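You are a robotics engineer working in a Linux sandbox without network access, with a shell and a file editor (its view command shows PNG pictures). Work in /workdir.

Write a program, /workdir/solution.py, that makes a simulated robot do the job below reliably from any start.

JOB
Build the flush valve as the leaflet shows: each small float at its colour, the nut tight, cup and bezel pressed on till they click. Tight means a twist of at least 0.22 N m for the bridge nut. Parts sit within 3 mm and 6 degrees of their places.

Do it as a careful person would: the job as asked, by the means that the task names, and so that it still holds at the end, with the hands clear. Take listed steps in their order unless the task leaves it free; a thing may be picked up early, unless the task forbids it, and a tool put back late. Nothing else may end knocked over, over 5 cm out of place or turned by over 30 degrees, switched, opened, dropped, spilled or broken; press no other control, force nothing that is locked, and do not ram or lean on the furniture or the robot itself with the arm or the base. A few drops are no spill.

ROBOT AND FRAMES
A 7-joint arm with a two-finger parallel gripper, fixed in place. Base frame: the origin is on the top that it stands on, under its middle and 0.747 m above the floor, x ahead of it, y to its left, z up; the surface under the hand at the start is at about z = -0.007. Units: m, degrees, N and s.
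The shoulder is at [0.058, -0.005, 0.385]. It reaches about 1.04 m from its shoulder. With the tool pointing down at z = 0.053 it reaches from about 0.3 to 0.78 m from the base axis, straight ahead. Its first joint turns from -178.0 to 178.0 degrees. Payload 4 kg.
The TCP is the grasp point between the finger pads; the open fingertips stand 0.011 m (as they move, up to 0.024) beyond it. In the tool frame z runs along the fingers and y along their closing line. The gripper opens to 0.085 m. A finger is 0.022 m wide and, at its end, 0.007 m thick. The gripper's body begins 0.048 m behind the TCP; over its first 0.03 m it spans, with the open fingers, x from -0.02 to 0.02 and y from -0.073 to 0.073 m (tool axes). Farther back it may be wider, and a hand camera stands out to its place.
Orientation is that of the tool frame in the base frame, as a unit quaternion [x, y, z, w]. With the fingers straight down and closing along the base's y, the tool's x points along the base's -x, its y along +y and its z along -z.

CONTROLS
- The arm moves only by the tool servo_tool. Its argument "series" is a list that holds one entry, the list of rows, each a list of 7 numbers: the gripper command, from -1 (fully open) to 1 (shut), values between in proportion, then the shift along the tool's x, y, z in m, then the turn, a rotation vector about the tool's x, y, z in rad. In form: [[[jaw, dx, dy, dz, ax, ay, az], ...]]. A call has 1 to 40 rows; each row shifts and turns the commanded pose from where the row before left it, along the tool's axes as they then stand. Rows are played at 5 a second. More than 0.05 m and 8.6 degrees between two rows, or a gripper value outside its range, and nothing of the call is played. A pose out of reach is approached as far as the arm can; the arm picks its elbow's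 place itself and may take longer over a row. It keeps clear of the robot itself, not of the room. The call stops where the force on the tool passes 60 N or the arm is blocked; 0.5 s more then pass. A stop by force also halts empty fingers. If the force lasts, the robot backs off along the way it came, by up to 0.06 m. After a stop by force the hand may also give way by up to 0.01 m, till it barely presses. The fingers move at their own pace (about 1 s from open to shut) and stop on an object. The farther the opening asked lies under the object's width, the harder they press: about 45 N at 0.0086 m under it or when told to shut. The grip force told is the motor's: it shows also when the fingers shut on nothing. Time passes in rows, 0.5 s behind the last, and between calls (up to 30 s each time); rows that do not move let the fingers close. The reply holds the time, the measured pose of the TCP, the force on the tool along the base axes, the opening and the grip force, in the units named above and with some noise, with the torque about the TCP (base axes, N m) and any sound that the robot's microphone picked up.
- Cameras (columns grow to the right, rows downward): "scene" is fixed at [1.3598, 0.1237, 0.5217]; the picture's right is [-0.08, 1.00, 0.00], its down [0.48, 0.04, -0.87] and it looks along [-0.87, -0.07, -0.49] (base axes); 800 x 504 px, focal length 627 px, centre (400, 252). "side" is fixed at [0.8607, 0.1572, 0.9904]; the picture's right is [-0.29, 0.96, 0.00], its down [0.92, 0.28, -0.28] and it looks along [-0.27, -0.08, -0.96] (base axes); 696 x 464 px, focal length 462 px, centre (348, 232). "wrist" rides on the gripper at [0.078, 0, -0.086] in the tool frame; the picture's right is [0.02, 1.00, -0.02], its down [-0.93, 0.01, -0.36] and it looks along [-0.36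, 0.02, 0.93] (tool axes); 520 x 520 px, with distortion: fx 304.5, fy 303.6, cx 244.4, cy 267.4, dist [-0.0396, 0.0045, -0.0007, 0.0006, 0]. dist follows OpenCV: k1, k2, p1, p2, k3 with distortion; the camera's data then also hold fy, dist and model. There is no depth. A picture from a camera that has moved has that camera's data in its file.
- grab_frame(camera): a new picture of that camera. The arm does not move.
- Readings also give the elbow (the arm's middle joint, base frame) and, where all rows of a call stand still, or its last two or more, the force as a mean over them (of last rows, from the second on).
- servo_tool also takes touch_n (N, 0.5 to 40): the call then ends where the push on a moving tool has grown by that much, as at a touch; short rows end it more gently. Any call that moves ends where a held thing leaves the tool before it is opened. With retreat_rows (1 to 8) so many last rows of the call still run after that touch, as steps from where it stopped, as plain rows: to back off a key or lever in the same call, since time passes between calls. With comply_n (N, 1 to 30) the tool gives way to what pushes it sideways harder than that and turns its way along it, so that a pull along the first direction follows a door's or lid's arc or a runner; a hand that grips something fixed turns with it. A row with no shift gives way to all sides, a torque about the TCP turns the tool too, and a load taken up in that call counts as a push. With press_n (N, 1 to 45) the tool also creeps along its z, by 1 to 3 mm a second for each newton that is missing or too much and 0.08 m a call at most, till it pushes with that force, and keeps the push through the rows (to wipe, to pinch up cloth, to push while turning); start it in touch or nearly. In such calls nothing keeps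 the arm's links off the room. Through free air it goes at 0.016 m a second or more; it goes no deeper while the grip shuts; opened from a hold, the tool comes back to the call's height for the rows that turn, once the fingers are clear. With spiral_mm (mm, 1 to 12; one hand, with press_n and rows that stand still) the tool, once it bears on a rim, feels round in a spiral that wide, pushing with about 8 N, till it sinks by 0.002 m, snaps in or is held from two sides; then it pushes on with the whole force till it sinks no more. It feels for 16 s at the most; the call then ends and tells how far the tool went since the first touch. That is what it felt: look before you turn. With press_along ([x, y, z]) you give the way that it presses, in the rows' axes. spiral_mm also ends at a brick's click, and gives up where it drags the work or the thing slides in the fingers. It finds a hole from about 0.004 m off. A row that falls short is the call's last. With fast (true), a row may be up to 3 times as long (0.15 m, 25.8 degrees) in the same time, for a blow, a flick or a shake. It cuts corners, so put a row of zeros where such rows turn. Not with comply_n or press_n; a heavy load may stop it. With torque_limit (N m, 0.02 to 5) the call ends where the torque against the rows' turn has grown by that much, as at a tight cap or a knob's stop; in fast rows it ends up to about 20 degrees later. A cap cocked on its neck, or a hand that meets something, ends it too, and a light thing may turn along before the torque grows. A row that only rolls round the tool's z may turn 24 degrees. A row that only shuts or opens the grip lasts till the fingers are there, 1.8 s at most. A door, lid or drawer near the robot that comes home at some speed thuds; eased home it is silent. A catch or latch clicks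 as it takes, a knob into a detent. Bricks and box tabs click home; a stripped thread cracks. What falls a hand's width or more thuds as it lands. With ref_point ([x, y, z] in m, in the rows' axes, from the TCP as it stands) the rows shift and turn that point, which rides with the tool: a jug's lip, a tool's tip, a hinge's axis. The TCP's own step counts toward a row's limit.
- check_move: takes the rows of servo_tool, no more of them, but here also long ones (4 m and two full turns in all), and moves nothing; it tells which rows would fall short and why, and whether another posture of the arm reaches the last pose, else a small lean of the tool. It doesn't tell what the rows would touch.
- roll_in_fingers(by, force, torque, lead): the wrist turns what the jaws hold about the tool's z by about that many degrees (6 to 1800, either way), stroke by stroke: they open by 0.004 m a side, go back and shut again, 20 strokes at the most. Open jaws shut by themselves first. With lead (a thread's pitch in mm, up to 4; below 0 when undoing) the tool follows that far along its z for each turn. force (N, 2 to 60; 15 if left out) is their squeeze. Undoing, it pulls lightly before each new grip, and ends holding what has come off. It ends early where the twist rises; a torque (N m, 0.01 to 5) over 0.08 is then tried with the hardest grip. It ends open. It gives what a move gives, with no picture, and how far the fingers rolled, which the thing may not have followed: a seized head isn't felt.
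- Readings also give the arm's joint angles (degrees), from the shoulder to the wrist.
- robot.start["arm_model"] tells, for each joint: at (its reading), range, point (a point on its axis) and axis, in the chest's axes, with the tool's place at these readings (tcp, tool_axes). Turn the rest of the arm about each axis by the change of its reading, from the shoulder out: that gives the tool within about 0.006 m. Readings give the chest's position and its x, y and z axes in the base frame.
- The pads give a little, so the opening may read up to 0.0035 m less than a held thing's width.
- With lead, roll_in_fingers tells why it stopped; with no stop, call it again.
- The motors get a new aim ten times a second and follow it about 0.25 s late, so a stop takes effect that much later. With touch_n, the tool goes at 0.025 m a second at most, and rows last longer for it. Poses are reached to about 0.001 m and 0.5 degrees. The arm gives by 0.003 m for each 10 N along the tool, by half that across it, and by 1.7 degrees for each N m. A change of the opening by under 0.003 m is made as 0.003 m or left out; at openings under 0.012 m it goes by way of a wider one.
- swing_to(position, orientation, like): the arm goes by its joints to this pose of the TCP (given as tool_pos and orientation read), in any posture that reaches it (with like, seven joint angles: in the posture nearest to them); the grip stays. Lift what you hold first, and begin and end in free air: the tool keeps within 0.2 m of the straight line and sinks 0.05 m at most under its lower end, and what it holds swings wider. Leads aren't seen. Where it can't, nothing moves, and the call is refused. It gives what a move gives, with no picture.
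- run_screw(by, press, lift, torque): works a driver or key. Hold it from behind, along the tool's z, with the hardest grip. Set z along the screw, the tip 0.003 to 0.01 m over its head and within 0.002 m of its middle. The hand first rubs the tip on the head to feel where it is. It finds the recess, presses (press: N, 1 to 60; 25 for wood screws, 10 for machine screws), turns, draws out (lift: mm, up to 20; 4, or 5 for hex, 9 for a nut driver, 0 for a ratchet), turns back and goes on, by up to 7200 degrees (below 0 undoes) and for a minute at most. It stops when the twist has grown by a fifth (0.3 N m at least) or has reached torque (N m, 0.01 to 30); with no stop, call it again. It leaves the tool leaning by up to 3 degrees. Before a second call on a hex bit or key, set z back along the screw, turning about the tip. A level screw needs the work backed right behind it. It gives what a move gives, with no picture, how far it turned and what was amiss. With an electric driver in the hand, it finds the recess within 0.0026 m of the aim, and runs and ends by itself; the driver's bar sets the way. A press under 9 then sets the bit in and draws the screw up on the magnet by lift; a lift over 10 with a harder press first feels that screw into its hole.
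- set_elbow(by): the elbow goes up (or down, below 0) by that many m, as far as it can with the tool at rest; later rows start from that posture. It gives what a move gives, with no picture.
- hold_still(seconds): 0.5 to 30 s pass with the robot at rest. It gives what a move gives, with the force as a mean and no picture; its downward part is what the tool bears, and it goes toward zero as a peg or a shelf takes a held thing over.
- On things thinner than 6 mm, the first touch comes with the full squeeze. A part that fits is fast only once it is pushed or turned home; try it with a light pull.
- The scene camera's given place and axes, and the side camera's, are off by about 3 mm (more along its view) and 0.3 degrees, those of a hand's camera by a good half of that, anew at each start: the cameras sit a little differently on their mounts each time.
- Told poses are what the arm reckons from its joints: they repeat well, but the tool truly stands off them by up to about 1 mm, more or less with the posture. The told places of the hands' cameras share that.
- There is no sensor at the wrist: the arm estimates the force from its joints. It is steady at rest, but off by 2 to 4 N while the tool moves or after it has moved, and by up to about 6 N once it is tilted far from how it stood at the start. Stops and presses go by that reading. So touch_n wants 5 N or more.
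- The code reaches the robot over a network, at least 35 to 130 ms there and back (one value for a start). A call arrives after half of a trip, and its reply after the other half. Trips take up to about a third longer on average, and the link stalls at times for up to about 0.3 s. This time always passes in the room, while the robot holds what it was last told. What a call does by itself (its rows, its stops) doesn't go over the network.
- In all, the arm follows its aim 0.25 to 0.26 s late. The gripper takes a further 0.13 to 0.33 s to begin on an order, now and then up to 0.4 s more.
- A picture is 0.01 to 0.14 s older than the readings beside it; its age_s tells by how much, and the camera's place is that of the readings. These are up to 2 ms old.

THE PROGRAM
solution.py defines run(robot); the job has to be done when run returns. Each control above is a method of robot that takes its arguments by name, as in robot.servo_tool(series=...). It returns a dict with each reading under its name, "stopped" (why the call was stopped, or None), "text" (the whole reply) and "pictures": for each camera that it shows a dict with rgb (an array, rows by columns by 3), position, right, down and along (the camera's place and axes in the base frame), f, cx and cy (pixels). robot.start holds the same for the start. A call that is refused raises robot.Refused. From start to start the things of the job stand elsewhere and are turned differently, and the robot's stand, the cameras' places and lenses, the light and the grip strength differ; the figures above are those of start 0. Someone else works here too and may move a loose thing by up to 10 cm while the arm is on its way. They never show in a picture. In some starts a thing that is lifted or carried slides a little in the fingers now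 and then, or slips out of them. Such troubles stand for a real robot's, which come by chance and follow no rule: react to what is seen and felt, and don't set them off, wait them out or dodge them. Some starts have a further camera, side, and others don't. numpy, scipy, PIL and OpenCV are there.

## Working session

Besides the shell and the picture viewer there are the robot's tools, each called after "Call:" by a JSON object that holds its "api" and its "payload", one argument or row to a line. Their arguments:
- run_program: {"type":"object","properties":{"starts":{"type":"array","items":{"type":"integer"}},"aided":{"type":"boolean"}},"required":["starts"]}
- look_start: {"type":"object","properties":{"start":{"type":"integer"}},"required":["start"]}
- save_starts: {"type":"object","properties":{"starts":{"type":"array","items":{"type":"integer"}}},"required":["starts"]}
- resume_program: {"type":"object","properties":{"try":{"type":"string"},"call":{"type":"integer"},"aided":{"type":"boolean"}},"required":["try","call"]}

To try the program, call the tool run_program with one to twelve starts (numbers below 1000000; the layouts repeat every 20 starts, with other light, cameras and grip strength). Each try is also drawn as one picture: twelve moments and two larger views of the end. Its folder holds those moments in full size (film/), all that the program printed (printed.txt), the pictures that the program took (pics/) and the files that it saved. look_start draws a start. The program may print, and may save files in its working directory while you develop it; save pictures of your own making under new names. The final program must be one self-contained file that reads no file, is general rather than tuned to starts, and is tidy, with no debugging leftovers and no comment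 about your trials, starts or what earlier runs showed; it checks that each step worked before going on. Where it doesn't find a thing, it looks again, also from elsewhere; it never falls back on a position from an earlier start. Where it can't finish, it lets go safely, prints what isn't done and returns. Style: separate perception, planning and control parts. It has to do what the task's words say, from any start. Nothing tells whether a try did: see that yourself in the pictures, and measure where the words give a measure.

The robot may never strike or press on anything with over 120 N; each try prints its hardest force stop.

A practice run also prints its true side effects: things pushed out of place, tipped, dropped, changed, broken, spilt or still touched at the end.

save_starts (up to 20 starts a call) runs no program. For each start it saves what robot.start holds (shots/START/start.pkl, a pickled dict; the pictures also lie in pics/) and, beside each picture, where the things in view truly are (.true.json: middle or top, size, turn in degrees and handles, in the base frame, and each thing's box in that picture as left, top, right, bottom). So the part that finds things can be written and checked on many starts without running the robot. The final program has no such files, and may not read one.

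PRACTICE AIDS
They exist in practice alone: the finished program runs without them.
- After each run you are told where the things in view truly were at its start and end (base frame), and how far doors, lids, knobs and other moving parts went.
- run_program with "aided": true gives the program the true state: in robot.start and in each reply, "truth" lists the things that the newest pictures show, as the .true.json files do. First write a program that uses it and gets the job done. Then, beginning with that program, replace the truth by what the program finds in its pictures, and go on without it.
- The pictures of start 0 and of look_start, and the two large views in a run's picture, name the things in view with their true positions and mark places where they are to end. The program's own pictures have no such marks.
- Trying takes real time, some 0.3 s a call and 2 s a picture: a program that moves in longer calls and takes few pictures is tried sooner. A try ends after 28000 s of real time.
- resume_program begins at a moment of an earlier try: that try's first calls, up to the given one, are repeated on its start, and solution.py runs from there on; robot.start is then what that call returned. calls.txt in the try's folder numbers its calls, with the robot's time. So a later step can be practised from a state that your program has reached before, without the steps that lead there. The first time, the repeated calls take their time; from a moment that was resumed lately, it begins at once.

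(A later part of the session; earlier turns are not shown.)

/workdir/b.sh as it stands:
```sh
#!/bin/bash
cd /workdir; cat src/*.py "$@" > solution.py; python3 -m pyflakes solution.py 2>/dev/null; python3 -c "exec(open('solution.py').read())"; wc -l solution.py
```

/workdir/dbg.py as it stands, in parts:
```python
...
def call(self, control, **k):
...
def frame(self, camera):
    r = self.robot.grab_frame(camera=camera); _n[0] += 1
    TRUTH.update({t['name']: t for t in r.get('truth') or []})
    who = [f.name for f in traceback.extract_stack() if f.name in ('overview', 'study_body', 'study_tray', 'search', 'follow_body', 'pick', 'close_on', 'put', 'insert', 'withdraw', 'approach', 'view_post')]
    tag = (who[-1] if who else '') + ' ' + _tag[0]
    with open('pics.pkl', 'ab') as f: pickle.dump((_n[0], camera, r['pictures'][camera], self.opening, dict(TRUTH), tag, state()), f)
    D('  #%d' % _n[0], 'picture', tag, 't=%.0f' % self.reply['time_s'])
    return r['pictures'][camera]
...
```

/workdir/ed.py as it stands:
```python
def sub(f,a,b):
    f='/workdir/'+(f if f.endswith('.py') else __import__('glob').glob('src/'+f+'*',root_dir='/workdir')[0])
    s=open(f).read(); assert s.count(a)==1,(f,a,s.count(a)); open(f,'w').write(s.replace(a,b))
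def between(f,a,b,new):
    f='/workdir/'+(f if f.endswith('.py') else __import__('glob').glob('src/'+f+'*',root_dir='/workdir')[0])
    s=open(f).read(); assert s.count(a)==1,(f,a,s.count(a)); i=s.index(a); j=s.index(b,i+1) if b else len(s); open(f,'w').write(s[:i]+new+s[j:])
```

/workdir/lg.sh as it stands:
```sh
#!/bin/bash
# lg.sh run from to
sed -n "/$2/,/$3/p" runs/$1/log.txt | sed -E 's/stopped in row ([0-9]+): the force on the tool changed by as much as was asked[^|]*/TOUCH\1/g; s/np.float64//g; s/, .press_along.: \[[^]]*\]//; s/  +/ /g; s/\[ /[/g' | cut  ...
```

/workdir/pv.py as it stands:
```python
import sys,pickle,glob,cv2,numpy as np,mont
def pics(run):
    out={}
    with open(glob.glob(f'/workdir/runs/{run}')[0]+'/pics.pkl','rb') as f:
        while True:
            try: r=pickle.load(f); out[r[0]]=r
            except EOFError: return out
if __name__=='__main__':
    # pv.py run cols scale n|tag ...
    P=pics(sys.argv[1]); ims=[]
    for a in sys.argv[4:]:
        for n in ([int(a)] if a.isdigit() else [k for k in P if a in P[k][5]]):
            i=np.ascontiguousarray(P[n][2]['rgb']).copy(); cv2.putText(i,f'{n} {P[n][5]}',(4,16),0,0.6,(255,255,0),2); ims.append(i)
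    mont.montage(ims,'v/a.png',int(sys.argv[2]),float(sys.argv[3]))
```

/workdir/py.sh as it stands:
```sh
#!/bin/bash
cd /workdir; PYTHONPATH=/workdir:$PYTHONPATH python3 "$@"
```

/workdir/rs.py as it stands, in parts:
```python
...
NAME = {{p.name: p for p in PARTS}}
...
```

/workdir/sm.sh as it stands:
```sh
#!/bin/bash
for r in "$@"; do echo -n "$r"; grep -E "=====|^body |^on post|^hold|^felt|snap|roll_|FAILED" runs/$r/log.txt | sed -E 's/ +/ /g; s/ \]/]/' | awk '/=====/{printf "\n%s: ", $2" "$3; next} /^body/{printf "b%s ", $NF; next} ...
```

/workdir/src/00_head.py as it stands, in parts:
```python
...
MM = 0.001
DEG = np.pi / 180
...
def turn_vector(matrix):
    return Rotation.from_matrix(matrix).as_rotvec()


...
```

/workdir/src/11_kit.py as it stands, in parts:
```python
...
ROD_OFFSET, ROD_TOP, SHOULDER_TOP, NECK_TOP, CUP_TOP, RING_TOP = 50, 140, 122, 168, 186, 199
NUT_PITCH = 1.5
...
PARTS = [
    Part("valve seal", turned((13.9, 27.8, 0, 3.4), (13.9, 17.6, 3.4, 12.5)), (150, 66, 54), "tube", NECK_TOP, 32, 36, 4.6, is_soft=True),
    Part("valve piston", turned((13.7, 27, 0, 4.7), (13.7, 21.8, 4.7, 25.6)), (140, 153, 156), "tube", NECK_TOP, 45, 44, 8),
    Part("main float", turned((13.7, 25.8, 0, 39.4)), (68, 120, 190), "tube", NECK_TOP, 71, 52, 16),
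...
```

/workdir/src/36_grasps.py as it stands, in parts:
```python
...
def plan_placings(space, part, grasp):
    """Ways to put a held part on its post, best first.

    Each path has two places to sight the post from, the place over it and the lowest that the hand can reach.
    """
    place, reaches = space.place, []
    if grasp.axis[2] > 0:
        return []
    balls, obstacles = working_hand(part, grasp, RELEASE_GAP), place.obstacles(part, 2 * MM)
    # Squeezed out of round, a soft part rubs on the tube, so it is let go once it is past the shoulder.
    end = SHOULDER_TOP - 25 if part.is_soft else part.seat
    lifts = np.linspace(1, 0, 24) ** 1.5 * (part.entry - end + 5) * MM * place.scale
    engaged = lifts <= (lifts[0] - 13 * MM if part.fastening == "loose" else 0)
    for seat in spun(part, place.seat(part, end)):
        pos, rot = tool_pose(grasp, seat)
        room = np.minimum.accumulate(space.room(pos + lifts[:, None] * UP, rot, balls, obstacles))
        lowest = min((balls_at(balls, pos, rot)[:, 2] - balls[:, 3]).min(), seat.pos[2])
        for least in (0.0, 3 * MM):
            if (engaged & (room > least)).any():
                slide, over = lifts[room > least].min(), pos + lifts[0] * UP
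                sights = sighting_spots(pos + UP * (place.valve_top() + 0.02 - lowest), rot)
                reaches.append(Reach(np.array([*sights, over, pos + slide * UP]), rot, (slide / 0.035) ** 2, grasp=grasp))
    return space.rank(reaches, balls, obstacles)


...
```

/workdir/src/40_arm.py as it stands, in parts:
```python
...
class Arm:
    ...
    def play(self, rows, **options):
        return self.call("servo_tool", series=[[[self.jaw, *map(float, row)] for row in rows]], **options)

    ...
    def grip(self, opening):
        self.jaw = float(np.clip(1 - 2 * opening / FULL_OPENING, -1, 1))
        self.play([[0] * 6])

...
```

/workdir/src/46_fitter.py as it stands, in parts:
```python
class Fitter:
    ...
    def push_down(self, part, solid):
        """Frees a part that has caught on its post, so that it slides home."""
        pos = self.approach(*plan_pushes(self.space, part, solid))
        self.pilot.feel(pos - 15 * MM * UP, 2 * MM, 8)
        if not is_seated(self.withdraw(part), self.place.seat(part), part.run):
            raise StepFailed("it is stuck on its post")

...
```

Call:
{"api": "run_program", "payload": {
  "starts": [38,39,41,42,43,44],
  "aided": true
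}}

```text
start 38: the program ran to its end; ended at 122 s after 53 calls; force stops 0; side effects: none; picture: runs/029_start38/film.png
truly, at the start (base frame, m): flush valve body middle [0.507, 0.056, 0.07], turned 101.0 degrees; valve seal middle [0.807, -0.09, 0.003], turned 137.0 degrees; valve piston middle [0.739, 0.001, 0.009], turned -28.0 degrees; main float middle [0.759, -0.158, 0.015], turned -13.0 degrees; long float stop middle [0.692, -0.099, 0.018], turned 75.0 degrees; half flush float middle [0.67, -0.246, 0.01], turned -121.0 degrees; short float stop middle [0.641, -0.07, 0.006], turned -101.0 degrees; full flush float middle [0.584, -0.141, 0.01], turned 42.0 degrees; valve bridge middle [0.289, 0.161, 0.001], turned -41.0 degrees; ring button middle [0.407, 0.208, 0.009], turned 116.0 degrees; centre button middle [0.454, 0.285, 0.012], turned -71.0 degrees; bridge nut middle [0.359, 0.176, 0.003], turned -112.0 degrees; button cup middle [0.298, 0.258, 0.011], turned 146.0 degrees; button bezel middle [0.338, 0.349, 0.004], turned 110.0 degrees; button tray middle [0.342, 0.251, -0.001], turned 135.0 degrees
truly, at the end (base frame, m): flush valve body middle [0.507, 0.056, 0.07], turned 101.0 degrees; valve seal middle [0.507, 0.057, 0.028], turned 50.0 degrees; valve piston middle [0.739, 0.001, 0.009], turned -28.0 degrees; main float middle [0.759, -0.158, 0.015], turned -13.0 degrees; long float stop middle [0.692, -0.099, 0.018], turned 75.0 degrees; half flush float middle [0.67, -0.246, 0.01], turned -121.0 degrees; short float stop middle [0.641, -0.07, 0.006], turned -101.0 degrees; full flush float middle [0.584, -0.141, 0.01], turned 42.0 degrees; valve bridge middle [0.289, 0.161, 0.001], turned -41.0 degrees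; ring button middle [0.407, 0.208, 0.009], turned 116.0 degrees; centre button middle [0.454, 0.285, 0.012], turned -71.0 degrees; bridge nut middle [0.359, 0.176, 0.003], turned -112.0 degrees; button cup middle [0.298, 0.258, 0.011], turned 146.0 degrees; button bezel middle [0.338, 0.349, 0.004], turned 110.0 degrees
Stopped: test over #52. Not done: valve piston, main float, short float stop, long float stop, full flush float, half flush float, valve bridge, bridge nut, button cup, ring button, centre button, button bezel.

start 39: the program ran to its end; ended at 131 s after 56 calls; force stops 0; side effects: none; picture: runs/029_start39/film.png
truly, at the start (base frame, m): flush valve body middle [0.389, 0.286, 0.071], turned 9.0 degrees; valve seal middle [0.503, 0.026, 0.002], turned 98.0 degrees; valve piston middle [0.464, 0.112, 0.009], turned 10.0 degrees; main float middle [0.441, 0.642, 0.015], turned -103.0 degrees; long float stop middle [0.364, 0.087, 0.018], turned -158.0 degrees; half flush float middle [0.319, 0.117, 0.009], turned -79.0 degrees; short float stop middle [0.428, 0.146, 0.006], turned -109.0 degrees; full flush float middle [0.317, 0.017, 0.009], turned -86.0 degrees; valve bridge middle [0.365, 0.63, 0.001], turned -106.0 degrees; ring button middle [0.485, 0.519, 0.009], turned -152.0 degrees; centre button middle [0.519, 0.546, 0.012], turned -47.0 degrees; bridge nut middle [0.402, 0.527, 0.003], turned -141.0 degrees; button cup middle [0.408, 0.004, 0.01], turned -118.0 degrees; button bezel middle [0.521, 0.626, 0.003], turned 85.0 degrees; float tray middle [0.415, 0.063, -0.002], turned 98.0 degrees; yellow t-shirt middle [0.266, -0.164, 0.024], its own corners (two of the hem, then the upper outer ends)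 [[0.264, -0.084, -0.006], [0.271, -0.157, -0.006], [0.166, -0.209, -0.007], [0.345, -0.111, -0.007]], the middle of its top edge [0.241, -0.246, -0.003], 20% lying open
truly, at the end (base frame, m): flush valve body middle [0.389, 0.286, 0.071], turned 9.0 degrees; valve seal middle [0.389, 0.285, 0.028], turned 152.0 degrees; valve piston middle [0.464, 0.112, 0.009], turned 10.0 degrees; main float middle [0.441, 0.642, 0.015], turned -103.0 degrees; long float stop middle [0.364, 0.087, 0.018], turned -158.0 degrees; half flush float middle [0.319, 0.117, 0.009], turned -79.0 degrees; short float stop middle [0.428, 0.146, 0.006], turned -109.0 degrees; full flush float middle [0.317, 0.017, 0.009], turned -86.0 degrees; valve bridge middle [0.365, 0.63, 0.001], turned -106.0 degrees; ring button middle [0.485, 0.519, 0.009], turned -152.0 degrees; centre button middle [0.519, 0.546, 0.012], turned -47.0 degrees; bridge nut middle [0.402, 0.527, 0.003], turned -141.0 degrees; button cup middle [0.408, 0.004, 0.01], turned -118.0 degrees; button bezel middle [0.521, 0.626, 0.003], turned 85.0 degrees
Stopped: test over #55. Not done: valve piston, main float, short float stop, long float stop, full flush float, half flush float, valve bridge, bridge nut, button cup, ring button, centre button, button bezel.

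start 41: the program ran to its end; ended at 137 s after 61 calls; force stops 0; side effects: none; picture: runs/029_start41/film.png
truly, at the start (base frame, m): flush valve body middle [0.519, -0.114, 0.077], turned -86.0 degrees; valve seal middle [0.841, -0.283, 0.009], turned 129.0 degrees; valve piston middle [0.754, -0.216, 0.015], turned -155.0 degrees; main float middle [0.343, 0.15, 0.022], turned 180.0 degrees; long float stop middle [0.513, 0.128, 0.024], turned 69.0 degrees; half flush float middle [0.683, -0.377, 0.016], turned 127.0 degrees; short float stop middle [0.693, -0.218, 0.012], turned -29.0 degrees; full flush float middle [0.611, -0.321, 0.016], turned 121.0 degrees; valve bridge middle [0.292, 0.029, 0.007], turned -56.0 degrees; ring button middle [0.445, 0.057, 0.015], turned 107.0 degrees; centre button middle [0.685, -0.269, 0.019], turned -165.0 degrees; bridge nut middle [0.367, 0.064, 0.009], turned -109.0 degrees; button cup middle [0.755, -0.353, 0.017], turned -2.0 degrees; button bezel middle [0.419, 0.208, 0.01], turned -131.0 degrees; flush valve leaflet middle [0.372, -0.338, 0.131], turned 122.0 degrees
truly, at the end (base frame, m): flush valve body middle [0.54, -0.062, 0.077], turned -78.0 degrees; valve seal middle [0.539, -0.062, 0.034], turned -171.0 degrees; valve piston middle [0.754, -0.216, 0.015], turned -155.0 degrees; main float middle [0.343, 0.15, 0.022], turned 180.0 degrees; long float stop middle [0.513, 0.128, 0.024], turned 69.0 degrees; half flush float middle [0.683, -0.377, 0.016], turned 127.0 degrees; short float stop middle [0.693, -0.218, 0.012], turned -29.0 degrees; full flush float middle [0.611, -0.321, 0.016], turned 121.0 degrees; valve bridge middle [0.292, 0.029, 0.007], turned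 -56.0 degrees; ring button middle [0.445, 0.057, 0.015], turned 107.0 degrees; centre button middle [0.685, -0.269, 0.019], turned -165.0 degrees; bridge nut middle [0.367, 0.064, 0.009], turned -109.0 degrees; button cup middle [0.755, -0.353, 0.017], turned -2.0 degrees; button bezel middle [0.419, 0.208, 0.01], turned -131.0 degrees; flush valve leaflet middle [0.372, -0.338, 0.131], turned 122.0 degrees
valve seal: the valve is no longer where it was #38; trying again
Stopped: test over #60. Not done: valve piston, main float, short float stop, long float stop, full flush float, half flush float, valve bridge, bridge nut, button cup, ring button, centre button, button bezel.

start 42: the program ran to its end; ended at 123 s after 54 calls; force stops 0; side effects: none; picture: runs/029_start42/film.png
truly, at the start (base frame, m): flush valve body middle [0.524, 0.109, 0.086], turned 11.0 degrees; valve seal middle [0.815, -0.041, 0.009], turned 149.0 degrees; valve piston middle [0.742, 0.0, 0.016], turned -156.0 degrees; main float middle [0.765, -0.102, 0.023], turned -89.0 degrees; long float stop middle [0.713, -0.089, 0.026], turned -81.0 degrees; half flush float middle [0.654, -0.146, 0.017], turned -52.0 degrees; short float stop middle [0.656, -0.032, 0.013], turned 159.0 degrees; full flush float middle [0.713, -0.16, 0.017], turned 150.0 degrees; valve bridge middle [0.286, 0.228, 0.007], turned -51.0 degrees; ring button middle [0.435, 0.237, 0.016], turned -131.0 degrees; centre button middle [0.463, 0.292, 0.02], turned 100.0 degrees; bridge nut middle [0.362, 0.221, 0.01], turned 12.0 degrees; button cup middle [0.312, 0.303, 0.018], turned 137.0 degrees; button bezel middle [0.404, 0.356, 0.01], turned 4.0 degrees; button tray middle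 [0.366, 0.275, 0.004], turned 134.0 degrees; flush valve leaflet middle [0.325, -0.126, 0.131], turned 140.0 degrees
truly, at the end (base frame, m): flush valve body middle [0.524, 0.109, 0.086], turned 11.0 degrees; valve seal middle [0.524, 0.109, 0.038], turned 160.0 degrees; valve piston middle [0.742, 0.0, 0.016], turned -156.0 degrees; main float middle [0.765, -0.102, 0.023], turned -89.0 degrees; long float stop middle [0.713, -0.089, 0.026], turned -81.0 degrees; half flush float middle [0.654, -0.146, 0.017], turned -52.0 degrees; short float stop middle [0.656, -0.032, 0.013], turned 159.0 degrees; full flush float middle [0.713, -0.16, 0.017], turned 150.0 degrees; valve bridge middle [0.286, 0.228, 0.007], turned -51.0 degrees; ring button middle [0.435, 0.237, 0.016], turned -131.0 degrees; centre button middle [0.463, 0.292, 0.02], turned 100.0 degrees; bridge nut middle [0.362, 0.221, 0.01], turned 12.0 degrees; button cup middle [0.312, 0.303, 0.018], turned 137.0 degrees; button bezel middle [0.404, 0.356, 0.01], turned 4.0 degrees; flush valve leaflet middle [0.325, -0.126, 0.131], turned 140.0 degrees
Stopped: test over #53. Not done: valve piston, main float, short float stop, long float stop, full flush float, half flush float, valve bridge, bridge nut, button cup, ring button, centre button, button bezel.

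start 43: the program ran to its end; ended at 138 s after 66 calls; force stops 0; side effects: none; picture: runs/029_start43/film.png
truly, at the start (base frame, m): flush valve body middle [0.4, 0.458, 0.085], turned 97.0 degrees; valve seal middle [0.645, 0.591, 0.01], turned -176.0 degrees; valve piston middle [0.567, 0.573, 0.016], turned 63.0 degrees; main float middle [0.669, 0.493, 0.023], turned -37.0 degrees; long float stop middle [0.076, 0.566, 0.026], turned -124.0 degrees; half flush float middle [0.576, 0.398, 0.017], turned -72.0 degrees; short float stop middle [0.519, 0.481, 0.013], turned -49.0 degrees; full flush float middle [0.65, 0.427, 0.017], turned 122.0 degrees; valve bridge middle [0.128, 0.37, 0.008], turned -159.0 degrees; ring button middle [0.099, 0.514, 0.016], turned 45.0 degrees; centre button middle [0.58, 0.465, 0.02], turned 178.0 degrees; bridge nut middle [0.133, 0.456, 0.01], turned -18.0 degrees; button cup middle [0.066, 0.409, 0.018], turned -89.0 degrees; button bezel middle [0.011, 0.485, 0.011], turned 155.0 degrees; button tray middle [0.079, 0.449, 0.005], turned -155.0 degrees; flush valve leaflet middle [0.4, 0.159, 0.132], turned 177.0 degrees
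truly, at the end (base frame, m): flush valve body middle [0.4, 0.458, 0.085], turned 97.0 degrees; valve seal middle [0.4, 0.458, 0.038], turned -167.0 degrees; valve piston middle [0.567, 0.573, 0.016], turned 63.0 degrees; main float middle [0.669, 0.493, 0.023], turned -37.0 degrees; long float stop middle [0.076, 0.566, 0.026], turned -124.0 degrees; half flush float middle [0.576, 0.398, 0.017], turned -72.0 degrees; short float stop middle [0.519, 0.481, 0.013], turned -49.0 degrees; full flush float middle [0.65, 0.427, 0.017], turned 122.0 degrees; valve bridge middle [0.128, 0.37, 0.008], turned -159.0 degrees; ring button middle [0.099, 0.514, 0.016], turned 45.0 degrees; centre button middle [0.58, 0.465, 0.02], turned 178.0 degrees; bridge nut middle [0.133, 0.456, 0.01], turned -18.0 degrees; button cup middle [0.066, 0.409, 0.018], turned -89.0 degrees; button bezel middle [0.011, 0.485, 0.011], turned 155.0 degrees; flush valve leaflet middle [0.4, 0.159, 0.132], turned 177.0 degrees
truly, parts that move: clothes peg jaw turns from 0 (shut) to 21 (open) degrees: -0 at the start, -0 to -0 on the way, -0 at the end
LETGO valve seal 49
Stopped: test over #65. Not done: valve piston, main float, short float stop, long float stop, full flush float, half flush float, valve bridge, bridge nut, button cup, ring button, centre button, button bezel.

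start 44: the program ran to its end; ended at 117 s after 52 calls; force stops 0; side effects: none; picture: runs/029_start44/film.png
truly, at the start (base frame, m): flush valve body middle [0.504, 0.08, 0.08], turned 78.0 degrees; valve seal middle [0.794, -0.049, 0.009], turned 147.0 degrees; valve piston middle [0.726, 0.013, 0.015], turned 174.0 degrees; main float middle [0.262, 0.245, 0.022], turned 121.0 degrees; long float stop middle [0.664, -0.098, 0.025], turned -112.0 degrees; half flush float middle [0.596, -0.147, 0.016], turned 36.0 degrees; short float stop middle [0.66, -0.023, 0.012], turned 111.0 degrees; full flush float middle [0.667, -0.198, 0.016], turned -73.0 degrees; valve bridge middle [0.254, 0.172, 0.007], turned -44.0 degrees; ring button middle [0.372, 0.257, 0.015], turned -176.0 degrees; centre button middle [0.383, 0.309, 0.019], turned 26.0 degrees; bridge nut middle [0.311, 0.209, 0.009], turned 92.0 degrees; button cup middle [0.747, -0.102, 0.017], turned 23.0 degrees; button bezel middle [0.322, 0.32, 0.01], turned -130.0 degrees; flush valve leaflet middle [0.343, -0.183, 0.131], turned 145.0 degrees; float tray middle [0.704, -0.099, 0.004], turned 147.0 degrees
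truly, at the end (base frame, m): flush valve body middle [0.504, 0.08, 0.08], turned 78.0 degrees; valve seal middle [0.504, 0.08, 0.036], turned 66.0 degrees; valve piston middle [0.726, 0.013, 0.015], turned 174.0 degrees; main float middle [0.262, 0.245, 0.022], turned 121.0 degrees; long float stop middle [0.664, -0.098, 0.025], turned -112.0 degrees; half flush float middle [0.596, -0.147, 0.016], turned 36.0 degrees; short float stop middle [0.66, -0.023, 0.012], turned 111.0 degrees; full flush float middle [0.667, -0.198, 0.016], turned -73.0 degrees; valve bridge middle [0.254, 0.172, 0.007], turned -44.0 degrees; ring button middle [0.372, 0.257, 0.015], turned -176.0 degrees; centre button middle [0.383, 0.309, 0.019], turned 26.0 degrees; bridge nut middle [0.311, 0.209, 0.009], turned 92.0 degrees; button cup middle [0.747, -0.102, 0.017], turned 23.0 degrees; button bezel middle [0.322, 0.32, 0.01], turned -130.0 degrees
Stopped: test over #51. Not done: valve piston, main float, short float stop, long float stop, full flush float, half flush float, valve bridge, bridge nut, button cup, ring button, centre button, button bezel.
```

```bash
cd /workdir && ./sm.sh 029_start{38,39,41,42,43,44} | grep seal; ./lg.sh 029_start43 "picture insert" "on post" 150 | grep -v "^body"; ./py.sh pv.py 028_start40 4 0.7 90 92 95 98
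```

```text
valve seal: h.52/.61 h.58/.61 b.81 h.60/.61 b.84 b.84 [T 172.9] h.60/.61 b.83 [T 164.7] [T 122.1] b.87 b.88 P.65(-.44] .1) FAIL 
valve seal: h.44/.52 h.46/.52 b.87 h.45/.52 b.78 b.81 [T 173.2] h.44/.52 b.80 [T 164.6] [T 120.7] b.83 b.87 P.69(-.43] .1) FAIL 
valve seal: h.63/.57 h.58/.57 b.10 h.57/.57 FAIL h.62/.57SLID b.88 h.59/.57 b.89 b.89 [T 173.6] h.57/.57 b.89 [T 166.] [T 118.7] b.96 b.95 P.67(-.55] .0) FAIL 
valve seal: h.69/.61SLID h.58/.61 b.87 h.60/.61 b.91 b.90 [T 172.4] h.66/.61 b.90 [T 164.2] [T 95.3] b.92 b.92 P.70(-.02] .1) FAIL 
valve seal: h.41/.44 h.55/.44SLID b.89 h.52/.44 b.86 b.88 [T 172.1] h.52/.44 b.87 [T 164.4] [F 106.6] h.37/.44SLID h.38/.44 b.86 [T 103.9] [T 96.4] b.87 b.86 P.74(-.45] .0) FAIL 
valve seal: h.36/.63 h.44/.63SLID b.85 h.46/.63 b.90 b.87 [T 172.7] h.51/.63 b.87 [T 164.5] [T 121.4] b.96 b.92 P.74(.12] .1) FAIL 
 #45 picture insert valve seal t=103
hold True sup 0.52/0.44 TRUE d[0.5 -0.3 2.9] tilt 5
 #46 servo p [397.3 451.5 207.2] e [0. 0.2 -0.7] F [0.4 0.6 0.1] Mz 0.18 w 33.8/2 
 #47 servo touch_n=6 p [397.2 451.3 202.8] e [-0.1 0. -0.6] F [-0.5 -2. 0.6] Mz 0.24 w 33.8/2 
felt True part at [-0. 0. 164.4]
 #48 servo touch_n=7 p [397.3 452.2 143.9] e [0. 0. 0.] F [-0.2 0. -0.1] Mz 0.08 w 34.9/5 stopped in row 23: TOUCH; the commanded pose now lies on the
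felt False part at [0.9 -0.1 106.6]
 #49 servo p [397.8 452.2 148.9] e [0. 0. 0.] F [-1.7 0.3 1.2] Mz 0.04 w 33.5/1 stopped in row 2: the held thing left the tool; the commanded pose is 
 #50 picture insert valve seal t=114
hold True sup 0.37/0.44 SLID [-0.76 -1.31 -1.76] -0.1 TRUE d[-0.5 -0.1 -0.6] tilt 8
 #51 servo p [397.3 452.1 146.7] e [0. -0.1 -0.2] F [1.3 -0.5 1. ] Mz 0.26 w 33.5/1 
 #52 picture insert valve seal t=115
hold True sup 0.38/0.44 TRUE d[0.1 0.2 -0.4] tilt 8
 #53 servo p [398. 452.3 147.3] e [0.2 -0.2 0.2] F [-0.4 -3.2 2.5] Mz 0.22 w 33.1/0 
 #54 servo p [397. 453.1 146.6] e [-0.7 0.3 -0.5] F [-1. -1.7 0.8] Mz 0.08 w 33.1/0 
 #55 servo p [397.8 452. 147.2] e [-0.4 -0.5 0.1] F [-1.5 0.4 2.3] Mz -0.06 w 33.1/0 
 #56 servo p [398. 452.4 147.4] e [-0.2 -0.4 0.3] F [-1.3 -0.4 3.1] Mz -0.01 w 33.1/0 
 #57 servo touch_n=6 p [398.5 452.5 142.9] e [0.3 -0.3 0.3] F [-0.5 -0.2 1.6] Mz 0.05 w 33.1/0 
felt True part at [-0.2 -0.6 103.9]
 #58 servo touch_n=7 p [398.4 453. 135.3] e [0.2 0.2 -0.6] F [0.2 -1.5 -0.5] Mz 0.16 w 33.1/0 
felt True part at [0.3 -0.6 96.4]
 #59 servo p [398.4 452.9 135.3] e [0.2 0.1 -0.6] F [0.4 -1.4 -0.8] Mz 0.17 w 45.4/0 
 #60 servo p [398.1 452.9 220.4] e [-0.1 0.1 -0.1] F [-0.1 -1. 0.4] Mz 0.17 w 45.4/0 
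 #61 servo p [398.1 452.8 220.4] e [-0.1 -0. -0.1] F [0.3 -0.8 0.6] Mz 0.19 w 85.3/0 
 #62 servo p [342.2 422.1 220.6] e [0.3 -0.3 0.1] F [-2. 0.5 0.1] Mz -0.08 w 85.3/0 
 #63 picture withdraw valve seal t=133
 #64 servo p [415.6 390.8 219.8] e [0.1 -0.4 -0.7] F [-0.9 -0.4 -0.2] Mz 0.02 w 85.3/0 
 #65 picture withdraw valve seal t=134
on post valve seal [0.57 0.4 -0.45] lean 0.0 sup 0.74 TRUE d[0.3 0.5 -0.3] tilt 0
```

View /workdir/v/a.png

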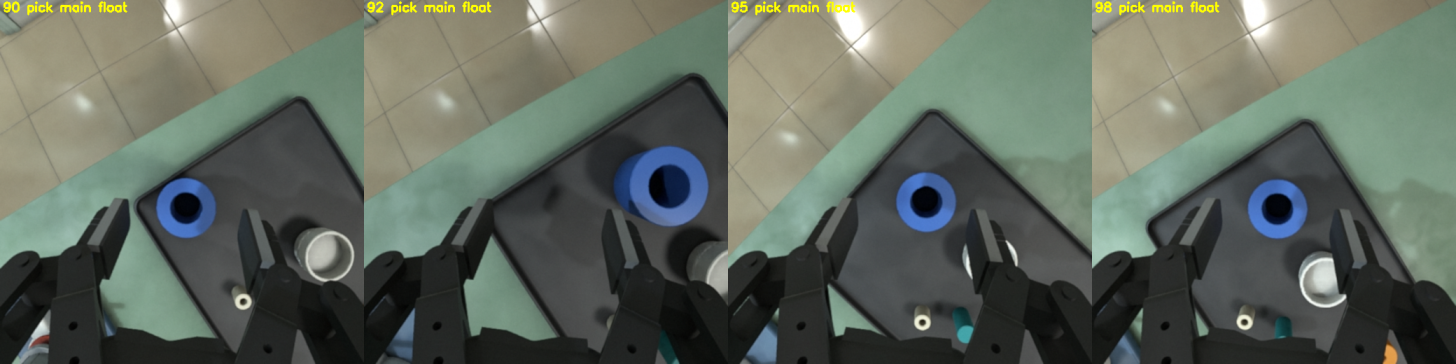

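```bash
cd /workdir && for s in 38 39 41 42 43 44; do echo $s $(grep -A3 "===== valve seal" runs/029_start$s/log.txt | grep -o "tilt [-0-9]* gap [0-9]*") $(grep -o "scale [0-9.]*" runs/029_start$s/log.txt); grep -B2 -E "^hold" runs/029_start$s/log.txt | grep -E "^hold|servo" | sed -E 's/.*(w [0-9.]+\/[0-9]+).*/\1/; s/ +/ /g' | paste - - | cut -c1-120; done
```

```text
38 tilt 30 gap 6 scale 0.928
w 31.7/4	hold True sup 0.52/0.61 TRUE d[-0.1 -0.2 1.4] tilt 1
w 31.3/3	hold True sup 0.58/0.61 TRUE d[-0.7 -0.7 0.1] tilt 1
w 31.3/2	hold True sup 0.60/0.61 TRUE d[-0.4 -0.1 -0.6] tilt 1
hold True sup 0.60/0.61 TRUE d[-0.8 -0.7 0.3] tilt 1	
39 tilt 30 gap 6 scale 0.931
w 31.3/4	hold True sup 0.44/0.52 TRUE d[-0.5 1.1 -0.2] tilt 0
w 31.3/3	hold True sup 0.46/0.52 TRUE d[-1.2 0.7 0. ] tilt 0
w 31.3/3	hold True sup 0.45/0.52 TRUE d[-2.1 0.3 -0.3] tilt 0
hold True sup 0.44/0.52 TRUE d[-2. 0.5 0.2] tilt 0	
41 tilt 30 gap 6 scale 0.927
w 30.8/2	hold True sup 0.63/0.57 TRUE d[0.5 0. 1. ] tilt 0
w 30.8/1	hold True sup 0.58/0.57 TRUE d[0.9 0.9 0.5] tilt 1
hold True sup 0.57/0.57 TRUE d[-0.5 0.4 -1.9] tilt 20	w 30.4/1
hold True sup 0.62/0.57 SLID [ 1.01 -0.28 -2.4 ] -0.2 TRUE d[-0.1 -0.1 -1.1] tilt 3	w 30.4/0
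hold True sup 0.59/0.57 TRUE d[ 0.3 0.4 -1.7] tilt 3	hold True sup 0.57/0.57 TRUE d[ 0.5 0.4 -1.1] tilt 3
42 tilt 30 gap 6 scale 1.038
w 34.3/1	hold True sup 0.69/0.61 SLID [-0.12 -0.12 -3.83] -0.0 TRUE d[ 0.2 0.5 -1.8] tilt 2
w 34.3/1	hold True sup 0.58/0.61 TRUE d[ 0.4 0.3 -0.9] tilt 2
w 34.3/2	hold True sup 0.60/0.61 TRUE d[ 0.5 -0.5 -1.5] tilt 2
hold True sup 0.66/0.61 TRUE d[-0.3 0. -1.3] tilt 2	
43 tilt 30 gap 6 scale 1.018
w 34.6/4	hold True sup 0.41/0.44 TRUE d[0.5 0. 1. ] tilt 0
w 33.8/2	hold True sup 0.55/0.44 SLID [ 0.65 1.13 -3.88] -4.1 TRUE d[1.1 0.3 2.8] tilt 3
w 33.8/2	hold True sup 0.52/0.44 TRUE d[0.5 0.5 2.2] tilt 3
hold True sup 0.52/0.44 TRUE d[ 0.5 -0.3 2.9] tilt 5	w 33.5/1
hold True sup 0.37/0.44 SLID [-0.76 -1.31 -1.76] -0.1 TRUE d[-0.5 -0.1 -0.6] tilt 8	w 33.5/1
hold True sup 0.38/0.44 TRUE d[ 0.1 0.2 -0.4] tilt 8	
44 tilt 30 gap 6 scale 0.980
w 33.2/3	hold True sup 0.36/0.63 TRUE d[ 0.3 -1. 0.2] tilt 2
w 33.2/3	hold True sup 0.44/0.63 SLID [ 0.22 0.12 -0.27] 0.3 TRUE d[ 0.3 -1. -0.2] tilt 2
w 33.2/2	hold True sup 0.46/0.63 TRUE d[ 0.2 -1.3 -0.1] tilt 2
hold True sup 0.51/0.63 TRUE d[-0.3 -0.6 -0.2] tilt 2	
```

```bash
cd /workdir && cat > /tmp/e.py <<'EOF'
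from ed import *
sub('36','''so it is let go once it is past the shoulder.
    end = SHOULDER_TOP - 25 if''','''so it is let go just below the shoulder.
    end = SHOULDER_TOP - 8 if''')
sub('11','32, 36, 4.6, is_soft=True),','32, 36, 4.6,\n         38 * DEG, is_soft=True),')
sub('46','2 * MM, 8)\n        if not is_seated','2 * MM, 12)\n        if not is_seated')
EOF
./py.sh /tmp/e.py; grep -h -A1 "roll_" runs/028_start*/log.txt | cut -c1-260; grep -n "roll_" runs/028_start36/calls.txt
```

```text
  #312 roll_ by=720,force=20,torque=0.3,lead=1.5 p [518.4 375.1 158.8] e [0. 0. 0.] F [ 1.7  0.9 -0.9] Mz 0.03 w 61.6/0  
  #313 roll_ by=720,force=20,torque=0.3,lead=1.5 p [518.4 375.5 157.5] e [0. 0. 0.] F [ 0.2  1.1 -1.1] Mz 0.06 w 61.6/0 the twist at the wrist rose to the torque asked for 
  #314 servo  p [518.4 375.  220.6] e [ 0.  -0.5  0.2] F [ 0.3  1.6 -1.1] Mz -0.01 w 50.4/0  
--
  #324 roll_ by=720,force=20,torque=0.3,lead=1.5 p [507.5  56.  140.8] e [0. 0. 0.] F [ 2.3 -0.9 -1.1] Mz -0.01 w 54.0/0  
  #325 roll_ by=720,force=20,torque=0.3,lead=1.5 p [508.   55.4 139.6] e [0. 0. 0.] F [ 2.7  3.3 -1.4] Mz -0.05 w 54.0/0 the twist at the wrist rose to the torque asked for 
  #326 servo  p [508.   55.6 198.7] e [0.  0.2 0.4] F [ 1.7 -0.7 -2.2] Mz -0.12 w 44.6/0  
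--
  #349 roll_ by=720,force=20,torque=0.3,lead=1.5 p [389.  285.9 142.8] e [0. 0. 0.] F [ 0.1 -0.3  0.4] Mz -0.15 w 53.9/0  
  #350 roll_ by=720,force=20,torque=0.3,lead=1.5 p [389.4 286.  140.7] e [0. 0. 0.] F [-1.2  0.   1. ] Mz -0.04 w 53.9/0 the twist at the wrist rose to the torque asked for 
  #351 servo  p [389.7 285.6 200.7] e [ 0.3 -0.4  0.6] F [0.8 0.  0.8] Mz -0.29 w 45.2/0  
--
  #315 roll_ by=720,force=20,torque=0.3,lead=1.5 p [599.2  31.9 147. ] e [0. 0. 0.] F [-0.6  2.9  1.9] Mz 0.07 w 57.1/0  
  #316 roll_ by=720,force=20,torque=0.3,lead=1.5 p [598.9  32.1 145.1] e [0. 0. 0.] F [-0.7  2.7  1.1] Mz -0.02 w 57.6/0 the twist at the wrist rose to the torque asked for 
  #317 servo  p [599.   32.  206.2] e [ 0.1 -0.1  0.5] F [0.7 1.7 0.7] Mz -0.09 w 46.4/0  
312:312 632.0 s roll_in_fingers
313:313 660.9 s roll_in_fingers
```

```bash
cd /workdir && cat > xt.py <<'EOF'
def before(f):
    arm, pl = f.arm, f.place; part = NAME['bridge nut']
    def Mz(): 
        return np.mean([arm.call('hold_still', seconds=1)['moment'][2] for _ in range(3)])
    def yaws():
        arm.frame('scene'); return TRUTH['bridge nut']['yaw'], TRUTH['flush valve body']['yaw']
    print('open', round(Mz(), 3), yaws())
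    arm.grip(0.02); print('shut', round(Mz(), 3), yaws(), arm.squeeze)
    r0 = arm.rot
    for k in range(22):
        arm.play([[0, 0, 0, 0, 0, (0.5 if k < 8 else 2 if k < 14 else 5) * DEG], [0] * 6]); arm.aim_rot = arm.rot
        print(k, 'Mz %.3f' % Mz(), 'roll %.2f' % (turn_vector(r0.T @ arm.rot)[2] / DEG), yaws(), arm.reply.get('heard') or '')
    arm.grip(0.07)
    raise SystemExit
EOF
python3 rs.py 028_start39 350 0 xt.py
```

```text
2146 solution.py
```

Call:
{"api": "resume_program", "payload": {
  "try": "028_start39",
  "call": 350,
  "aided": true
}}

```text
start 39: the simulator could not run this start; take another
```

```bash
cd /workdir; ls runs | tail -2; cat runs/030*/printed.txt; tail -3 runs/030*/log.txt
```

```text
029_start44
030_start39
open -0.04 (-35.0, 7.0)
shut -0.187 (-35.0, 7.0) 50.0
0 Mz 0.040 roll 0.48 (-35.0, 7.0) 
1 Mz 0.063 roll 0.97 (-35.0, 7.0) 
2 Mz -0.047 roll 1.29 (-36.0, 7.0) 
3 Mz 0.033 roll 1.86 (-36.0, 7.0) 
4 Mz 0.033 roll 2.19 (-36.0, 7.0) 
5 Mz 0.070 roll 2.76 (-36.0, 7.0) 
6 Mz 0.047 roll 3.41 (-37.0, 7.0) 
7 Mz 0.200 roll 3.65 (-37.0, 7.0) 
8 Mz 0.247 roll 5.84 (-39.0, 5.0) 
9 Mz 0.103 roll 7.71 (-41.0, 4.0) 
10 Mz 0.010 roll 9.65 (-42.0, 3.0) 
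11 Mz 0.383 roll 11.44 (-44.0, 2.0) 
12 Mz 0.030 roll 13.38 (-46.0, 1.0) 
13 Mz 0.003 roll 15.25 (-47.0, 0.0) 
14 Mz 0.090 roll 20.69 (-53.0, -6.0) 
15 Mz 0.147 roll 25.74 (-58.0, -10.0) 
16 Mz 0.140 roll 30.82 (-64.0, -16.0) 
  #93 hold_ seconds=1 p [390.2 286.4 141.3] e [0.8 0.5 0.5] F [0.7 1.6 0.4] Mz 0.32 w 36.5/50  
  #94 picture   t=870
  #95 servo  p [389.5 285.7 141.3] e [ 0.1 -0.2  0.5] F [0.2 0.  0.3] Mz 0.19 w 36.5/50  
```

```bash
cd /workdir && cat > xt.py <<'EOF'
def before(f):
    arm, pl = f.arm, f.place; part = NAME['bridge nut']
    def Mz(): 
        return round(np.mean([arm.call('hold_still', seconds=1)['moment'][2] for _ in range(2)]), 3)
    def yaws():
        arm.frame('wrist'); return TRUTH['bridge nut']['yaw'], TRUTH['flush valve body']['yaw']
    print(yaws(), TRUTH['bridge nut'], TRUTH['flush valve body'])
    for tq in (0.3, 0.3, 0.4):
        r = arm.call("roll_in_fingers", by=30, force=20, torque=tq, lead=NUT_PITCH); print(tq, r['text'][:900] if tq == 0.4 else r['stopped'], yaws())
    for k in range(5):
        a = Mz(); arm.grip(0.02); b = Mz()
        arm.play([[0, 0, 0, 0, 0, 1 * DEG]] * 4 + [[0] * 6]); c = Mz(); arm.grip(0.05); d = Mz()
        print('open', a, 'shut', b, 'turned', c, 'opened', d, yaws())
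def after(f): pass
EOF
python3 rs.py 028_start39 350 0 xt.py
```

```text
2146 solution.py
```

Call:
{"api": "resume_program", "payload": {
  "try": "028_start39",
  "call": 350,
  "aided": true
}}

```text
start 39: the program ran to its end; ended at 882 s after 69 calls; force stops 0; side effects: the hand isn't clear of flush base; picture: runs/031_start39/film.png
truly, at the start (base frame, m): flush valve body middle [0.389, 0.286, 0.071], turned 9.0 degrees; valve seal middle [0.503, 0.026, 0.002], turned 98.0 degrees; valve piston middle [0.464, 0.112, 0.009], turned 10.0 degrees; main float middle [0.441, 0.642, 0.015], turned -103.0 degrees; long float stop middle [0.364, 0.087, 0.018], turned -158.0 degrees; half flush float middle [0.319, 0.117, 0.009], turned -79.0 degrees; short float stop middle [0.428, 0.146, 0.006], turned -109.0 degrees; full flush float middle [0.317, 0.017, 0.009], turned -86.0 degrees; valve bridge middle [0.365, 0.63, 0.001], turned -106.0 degrees; ring button middle [0.485, 0.519, 0.009], turned -152.0 degrees; centre button middle [0.519, 0.546, 0.012], turned -47.0 degrees; bridge nut middle [0.402, 0.527, 0.003], turned -141.0 degrees; button cup middle [0.408, 0.004, 0.01], turned -118.0 degrees; button bezel middle [0.521, 0.626, 0.003], turned 85.0 degrees; float tray middle [0.415, 0.063, -0.002], turned 98.0 degrees; yellow t-shirt middle [0.266, -0.164, 0.024], its own corners (two of the hem, then the upper outer ends) [[0.264, -0.084, -0.006], [0.271, -0.157, -0.006], [0.166, -0.209, -0.007], [0.345, -0.111, -0.007]], the middle of its top edge [0.241, -0.246, -0.003], 20% lying open
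truly, at the end (base frame, m): flush valve body middle [0.389, 0.287, 0.071], turned -9.0 degrees; valve seal middle [0.389, 0.287, 0.028], turned 131.0 degrees; valve piston middle [0.389, 0.287, 0.047], turned 22.0 degrees; main float middle [0.39, 0.288, 0.077], turned -175.0 degrees; long float stop middle [0.342, 0.295, 0.044], turned 178.0 degrees; half flush float middle [0.342, 0.294, 0.078], turned -108.0 degrees; short float stop middle [0.435, 0.28, 0.032], turned -69.0 degrees; full flush float middle [0.436, 0.28, 0.054], turned -110.0 degrees; valve bridge middle [0.389, 0.287, 0.111], turned 170.0 degrees; ring button middle [0.485, 0.519, 0.009], turned -152.0 degrees; centre button middle [0.519, 0.546, 0.012], turned -47.0 degrees; bridge nut middle [0.389, 0.287, 0.121], turned -57.0 degrees; button cup middle [0.408, 0.004, 0.01], turned -118.0 degrees; button bezel middle [0.521, 0.626, 0.003], turned 85.0 degrees; flush valve leaflet middle [0.147, 0.385, 0.125], turned 92.0 degrees; float tray middle [0.415, 0.063, -0.002], turned 98.0 degrees
(-35.0, 7.0) {'name': 'bridge nut', 'centre': [0.389, 0.286, 0.121], 'size': [0.037, 0.037, 0.013], 'yaw': -35.0, 'tilt': 0, 'foot_top_z': [0.115, 0.128]} {'name': 'flush valve body', 'centre': [0.389, 0.286, 0.071], 'size': [0.15, 0.112, 0.157], 'yaw': 7.0, 'tilt': 0, 'foot_top_z': [-0.008, 0.149]}
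0.3 the twist at the wrist rose to the torque asked for (-36.0, 7.0)
0.3 the twist at the wrist rose to the torque asked for (-38.0, 5.0)
0.4 time_s: 796.5
tool_pos: [0.3887, 0.2865, 0.1402]
orientation: [0.736, -0.677, 0.001, 0.004]
force: [-0.2, -0.7, 2.6]
mean force: [-0.14, -1.0, 2.55]
moment: [0.04, -0.33, -0.11]
gripper_width: 0.0539
finger_force: 0.1
joint angles: [59.6, 41.1, 27.7, 108.3, -29.3, 38.1, -99.4]
elbow: [0.2059, 0.238, 0.7001]
chest position: [-0.0001, -0.0, 0.3849]
chest axes: [[1.0, 0.0, 0.0], [0.0, 1.0, 0.0], [0.0, 0.0, 1.0]]
fingers rolled: 1.0
strokes: 2
stopped: the twist at the wrist rose to the torque asked for (-41.0, 3.0)
open -0.11 shut -0.03 turned 0.155 opened -0.11 (-42.0, 3.0)
open -0.105 shut -0.04 turned 0.14 opened 0.055 (-46.0, 0.0)
open 0.05 shut 0.265 turned 0.145 opened -0.05 (-49.0, -2.0)
open -0.05 shut 0.085 turned 0.025 opened -0.2 (-53.0, -6.0)
open -0.195 shut 0.12 turned 0.105 opened -0.16 (-57.0, -9.0)
```

```bash
cd /workdir && cat > xt.py <<'EOF'
def before(f):
    arm, pl = f.arm, f.place; part = NAME['bridge nut']
    def Mz(): 
        return round(np.mean([arm.call('hold_still', seconds=0.5)['moment'][2] for _ in range(3)]), 2)
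    def yaws():
        arm.frame('wrist'); return TRUTH['bridge nut']['yaw'] - TRUTH['flush valve body']['yaw'], TRUTH['flush valve body']['yaw']
    print('noise', [arm.call('hold_still', seconds=0.5)['moment'][2] for _ in range(8)])
    arm.grip(0.02); arm.play([[0] * 6] * 8, press_n=25); r0 = arm.rot
    print('pressed', Mz(), arm.force, arm.pos / MM)
    for k in range(22):
        r = arm.play([[0, 0, 0, 0, 0, (1 if k < 10 else 3) * DEG]] * 3 + [[0] * 6], press_n=25)
        print('roll %.1f' % (turn_vector(r0.T @ arm.rot)[2] / DEG), 'Mz', Mz(), 'Fz', arm.force[2], 'z %.1f' % (arm.pos[2] / MM), yaws(), r['stopped'] or '', r.get('heard') or '')
def after(f): pass
EOF
python3 rs.py 028_start39 350 0 xt.py
```

```text
2145 solution.py
```

Call:
{"api": "resume_program", "payload": {
  "try": "028_start39",
  "call": 350,
  "aided": true
}}

```text
start 39: the program ran to its end; ended at 875 s after 125 calls; force stops 0; side effects: flush bridge is still touched; flush nut is still touched; picture: runs/032_start39/film.png
truly, at the start (base frame, m): flush valve body middle [0.389, 0.286, 0.071], turned 9.0 degrees; valve seal middle [0.503, 0.026, 0.002], turned 98.0 degrees; valve piston middle [0.464, 0.112, 0.009], turned 10.0 degrees; main float middle [0.441, 0.642, 0.015], turned -103.0 degrees; long float stop middle [0.364, 0.087, 0.018], turned -158.0 degrees; half flush float middle [0.319, 0.117, 0.009], turned -79.0 degrees; short float stop middle [0.428, 0.146, 0.006], turned -109.0 degrees; full flush float middle [0.317, 0.017, 0.009], turned -86.0 degrees; valve bridge middle [0.365, 0.63, 0.001], turned -106.0 degrees; ring button middle [0.485, 0.519, 0.009], turned -152.0 degrees; centre button middle [0.519, 0.546, 0.012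], turned -47.0 degrees; bridge nut middle [0.402, 0.527, 0.003], turned -141.0 degrees; button cup middle [0.408, 0.004, 0.01], turned -118.0 degrees; button bezel middle [0.521, 0.626, 0.003], turned 85.0 degrees; float tray middle [0.415, 0.063, -0.002], turned 98.0 degrees; yellow t-shirt middle [0.266, -0.164, 0.024], its own corners (two of the hem, then the upper outer ends) [[0.264, -0.084, -0.006], [0.271, -0.157, -0.006], [0.166, -0.209, -0.007], [0.345, -0.111, -0.007]], the middle of its top edge [0.241, -0.246, -0.003], 20% lying open
truly, at the end (base frame, m): flush valve body middle [0.389, 0.287, 0.071], turned -9.0 degrees; valve seal middle [0.389, 0.287, 0.028], turned 130.0 degrees; valve piston middle [0.389, 0.287, 0.047], turned 21.0 degrees; main float middle [0.39, 0.288, 0.077], turned -174.0 degrees; long float stop middle [0.343, 0.295, 0.044], turned 178.0 degrees; half flush float middle [0.343, 0.295, 0.078], turned -107.0 degrees; short float stop middle [0.436, 0.28, 0.032], turned -69.0 degrees; full flush float middle [0.436, 0.28, 0.054], turned -110.0 degrees; valve bridge middle [0.389, 0.287, 0.11], turned 169.0 degrees; ring button middle [0.485, 0.519, 0.009], turned -152.0 degrees; centre button middle [0.519, 0.546, 0.012], turned -47.0 degrees; bridge nut middle [0.389, 0.287, 0.121], turned -66.0 degrees; button cup middle [0.408, 0.004, 0.01], turned -118.0 degrees; button bezel middle [0.521, 0.626, 0.003], turned 85.0 degrees; float tray middle [0.415, 0.063, -0.002], turned 98.0 degrees; flush valve leaflet middle [0.147, 0.385, 0.125], turned 92.0 degrees
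noise [-0.04, -0.04, -0.04, -0.04, -0.04, -0.04, -0.04, -0.05]
pressed -0.15 [-5.9 -4.3 24.5] [389.4 285.8 140.6]
roll 2.3 Mz 0.25 Fz 23.9 z 139.7 (-43.0, 7.0)  
roll 4.8 Mz 0.3 Fz 23.8 z 138.9 (-44.0, 7.0)  
roll 7.7 Mz 0.12 Fz 25.5 z 137.9 (-44.0, 7.0)  
roll 10.0 Mz 0.89 Fz 29.6 z 137.6 (-45.0, 7.0)  
roll 13.5 Mz 0.41 Fz 22.5 z 137.5 (-45.0, 7.0)  
roll 16.2 Mz 0.42 Fz 24.8 z 137.5 (-45.0, 7.0)  
roll 20.0 Mz 0.23 Fz 21.9 z 137.5 (-45.0, 7.0)  
roll 22.6 Mz 0.52 Fz 26.6 z 137.5 (-45.0, 7.0)  
roll 26.4 Mz -0.03 Fz 28.2 z 137.6 (-45.0, 7.0)  
roll 29.5 Mz 0.08 Fz 25.8 z 137.6 (-45.0, 7.0)  
roll 36.9 Mz 0.72 Fz 24.5 z 137.6 (-45.0, 7.0)  
roll 46.7 Mz 0.4 Fz 25.9 z 137.6 (-46.0, 7.0)  
roll 56.3 Mz 0.08 Fz 27.3 z 137.5 (-46.0, 7.0)  
roll 64.9 Mz 0.54 Fz 25.0 z 137.7 (-46.0, 7.0)  
roll 73.5 Mz 0.82 Fz 23.3 z 137.6 (-46.0, 7.0)  
roll 83.6 Mz 0.11 Fz 25.0 z 137.5 (-52.0, 7.0)  
roll 92.7 Mz 0.09 Fz 20.8 z 135.8 (-56.0, 7.0)  
roll 99.2 Mz 1.49 Fz 24.2 z 133.9 (-57.0, 7.0)  
roll 107.8 Mz 1.58 Fz 22.5 z 133.1 (-57.0, 2.0)  
roll 117.0 Mz 1.41 Fz 23.6 z 131.5 (-57.0, -6.0)  
roll 118.6 Mz 0.88 Fz 20.0 z 130.3 (-57.0, -9.0)  
roll 118.7 Mz 0.85 Fz 20.7 z 130.3 (-57.0, -9.0)
```

```bash
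cd /workdir && cat > xt.py <<'EOF'
def before(f):
    arm, pl = f.arm, f.place
    def yaws():
        arm.frame('wrist'); return TRUTH['bridge nut']['yaw'] - TRUTH['flush valve body']['yaw'], TRUTH['flush valve body']['yaw']
    def roll(by, tq=None):
        r = arm.call("roll_in_fingers", by=by, force=20 if by > 0 else 50, lead=NUT_PITCH * np.sign(by), **({'torque': tq} if tq else {}))
        print(by, tq, 'rolled', r.get('fingers rolled'), r.get('strokes'), (r['stopped'] or '')[:60], yaws(), r.get('heard') or '')
    arm.grip(0.02)
    for k in range(5):
        arm.play([[0, 0, 0, 0, 0, -2 * DEG]] * 4 + [[0] * 6]); print('undo', yaws(), arm.reply['moment'][2])
    arm.grip(0.05)
    for tq in (0.04, 0.07, 0.1, 0.15, 0.2, 0.25, 0.3, 0.35, 0.4, 0.5, 0.6, 0.8):
        roll(60 if tq < 0.3 else 20, tq)
def after(f): pass
EOF
python3 rs.py 028_start39 350 0 xt.py
```

```text
2146 solution.py
```

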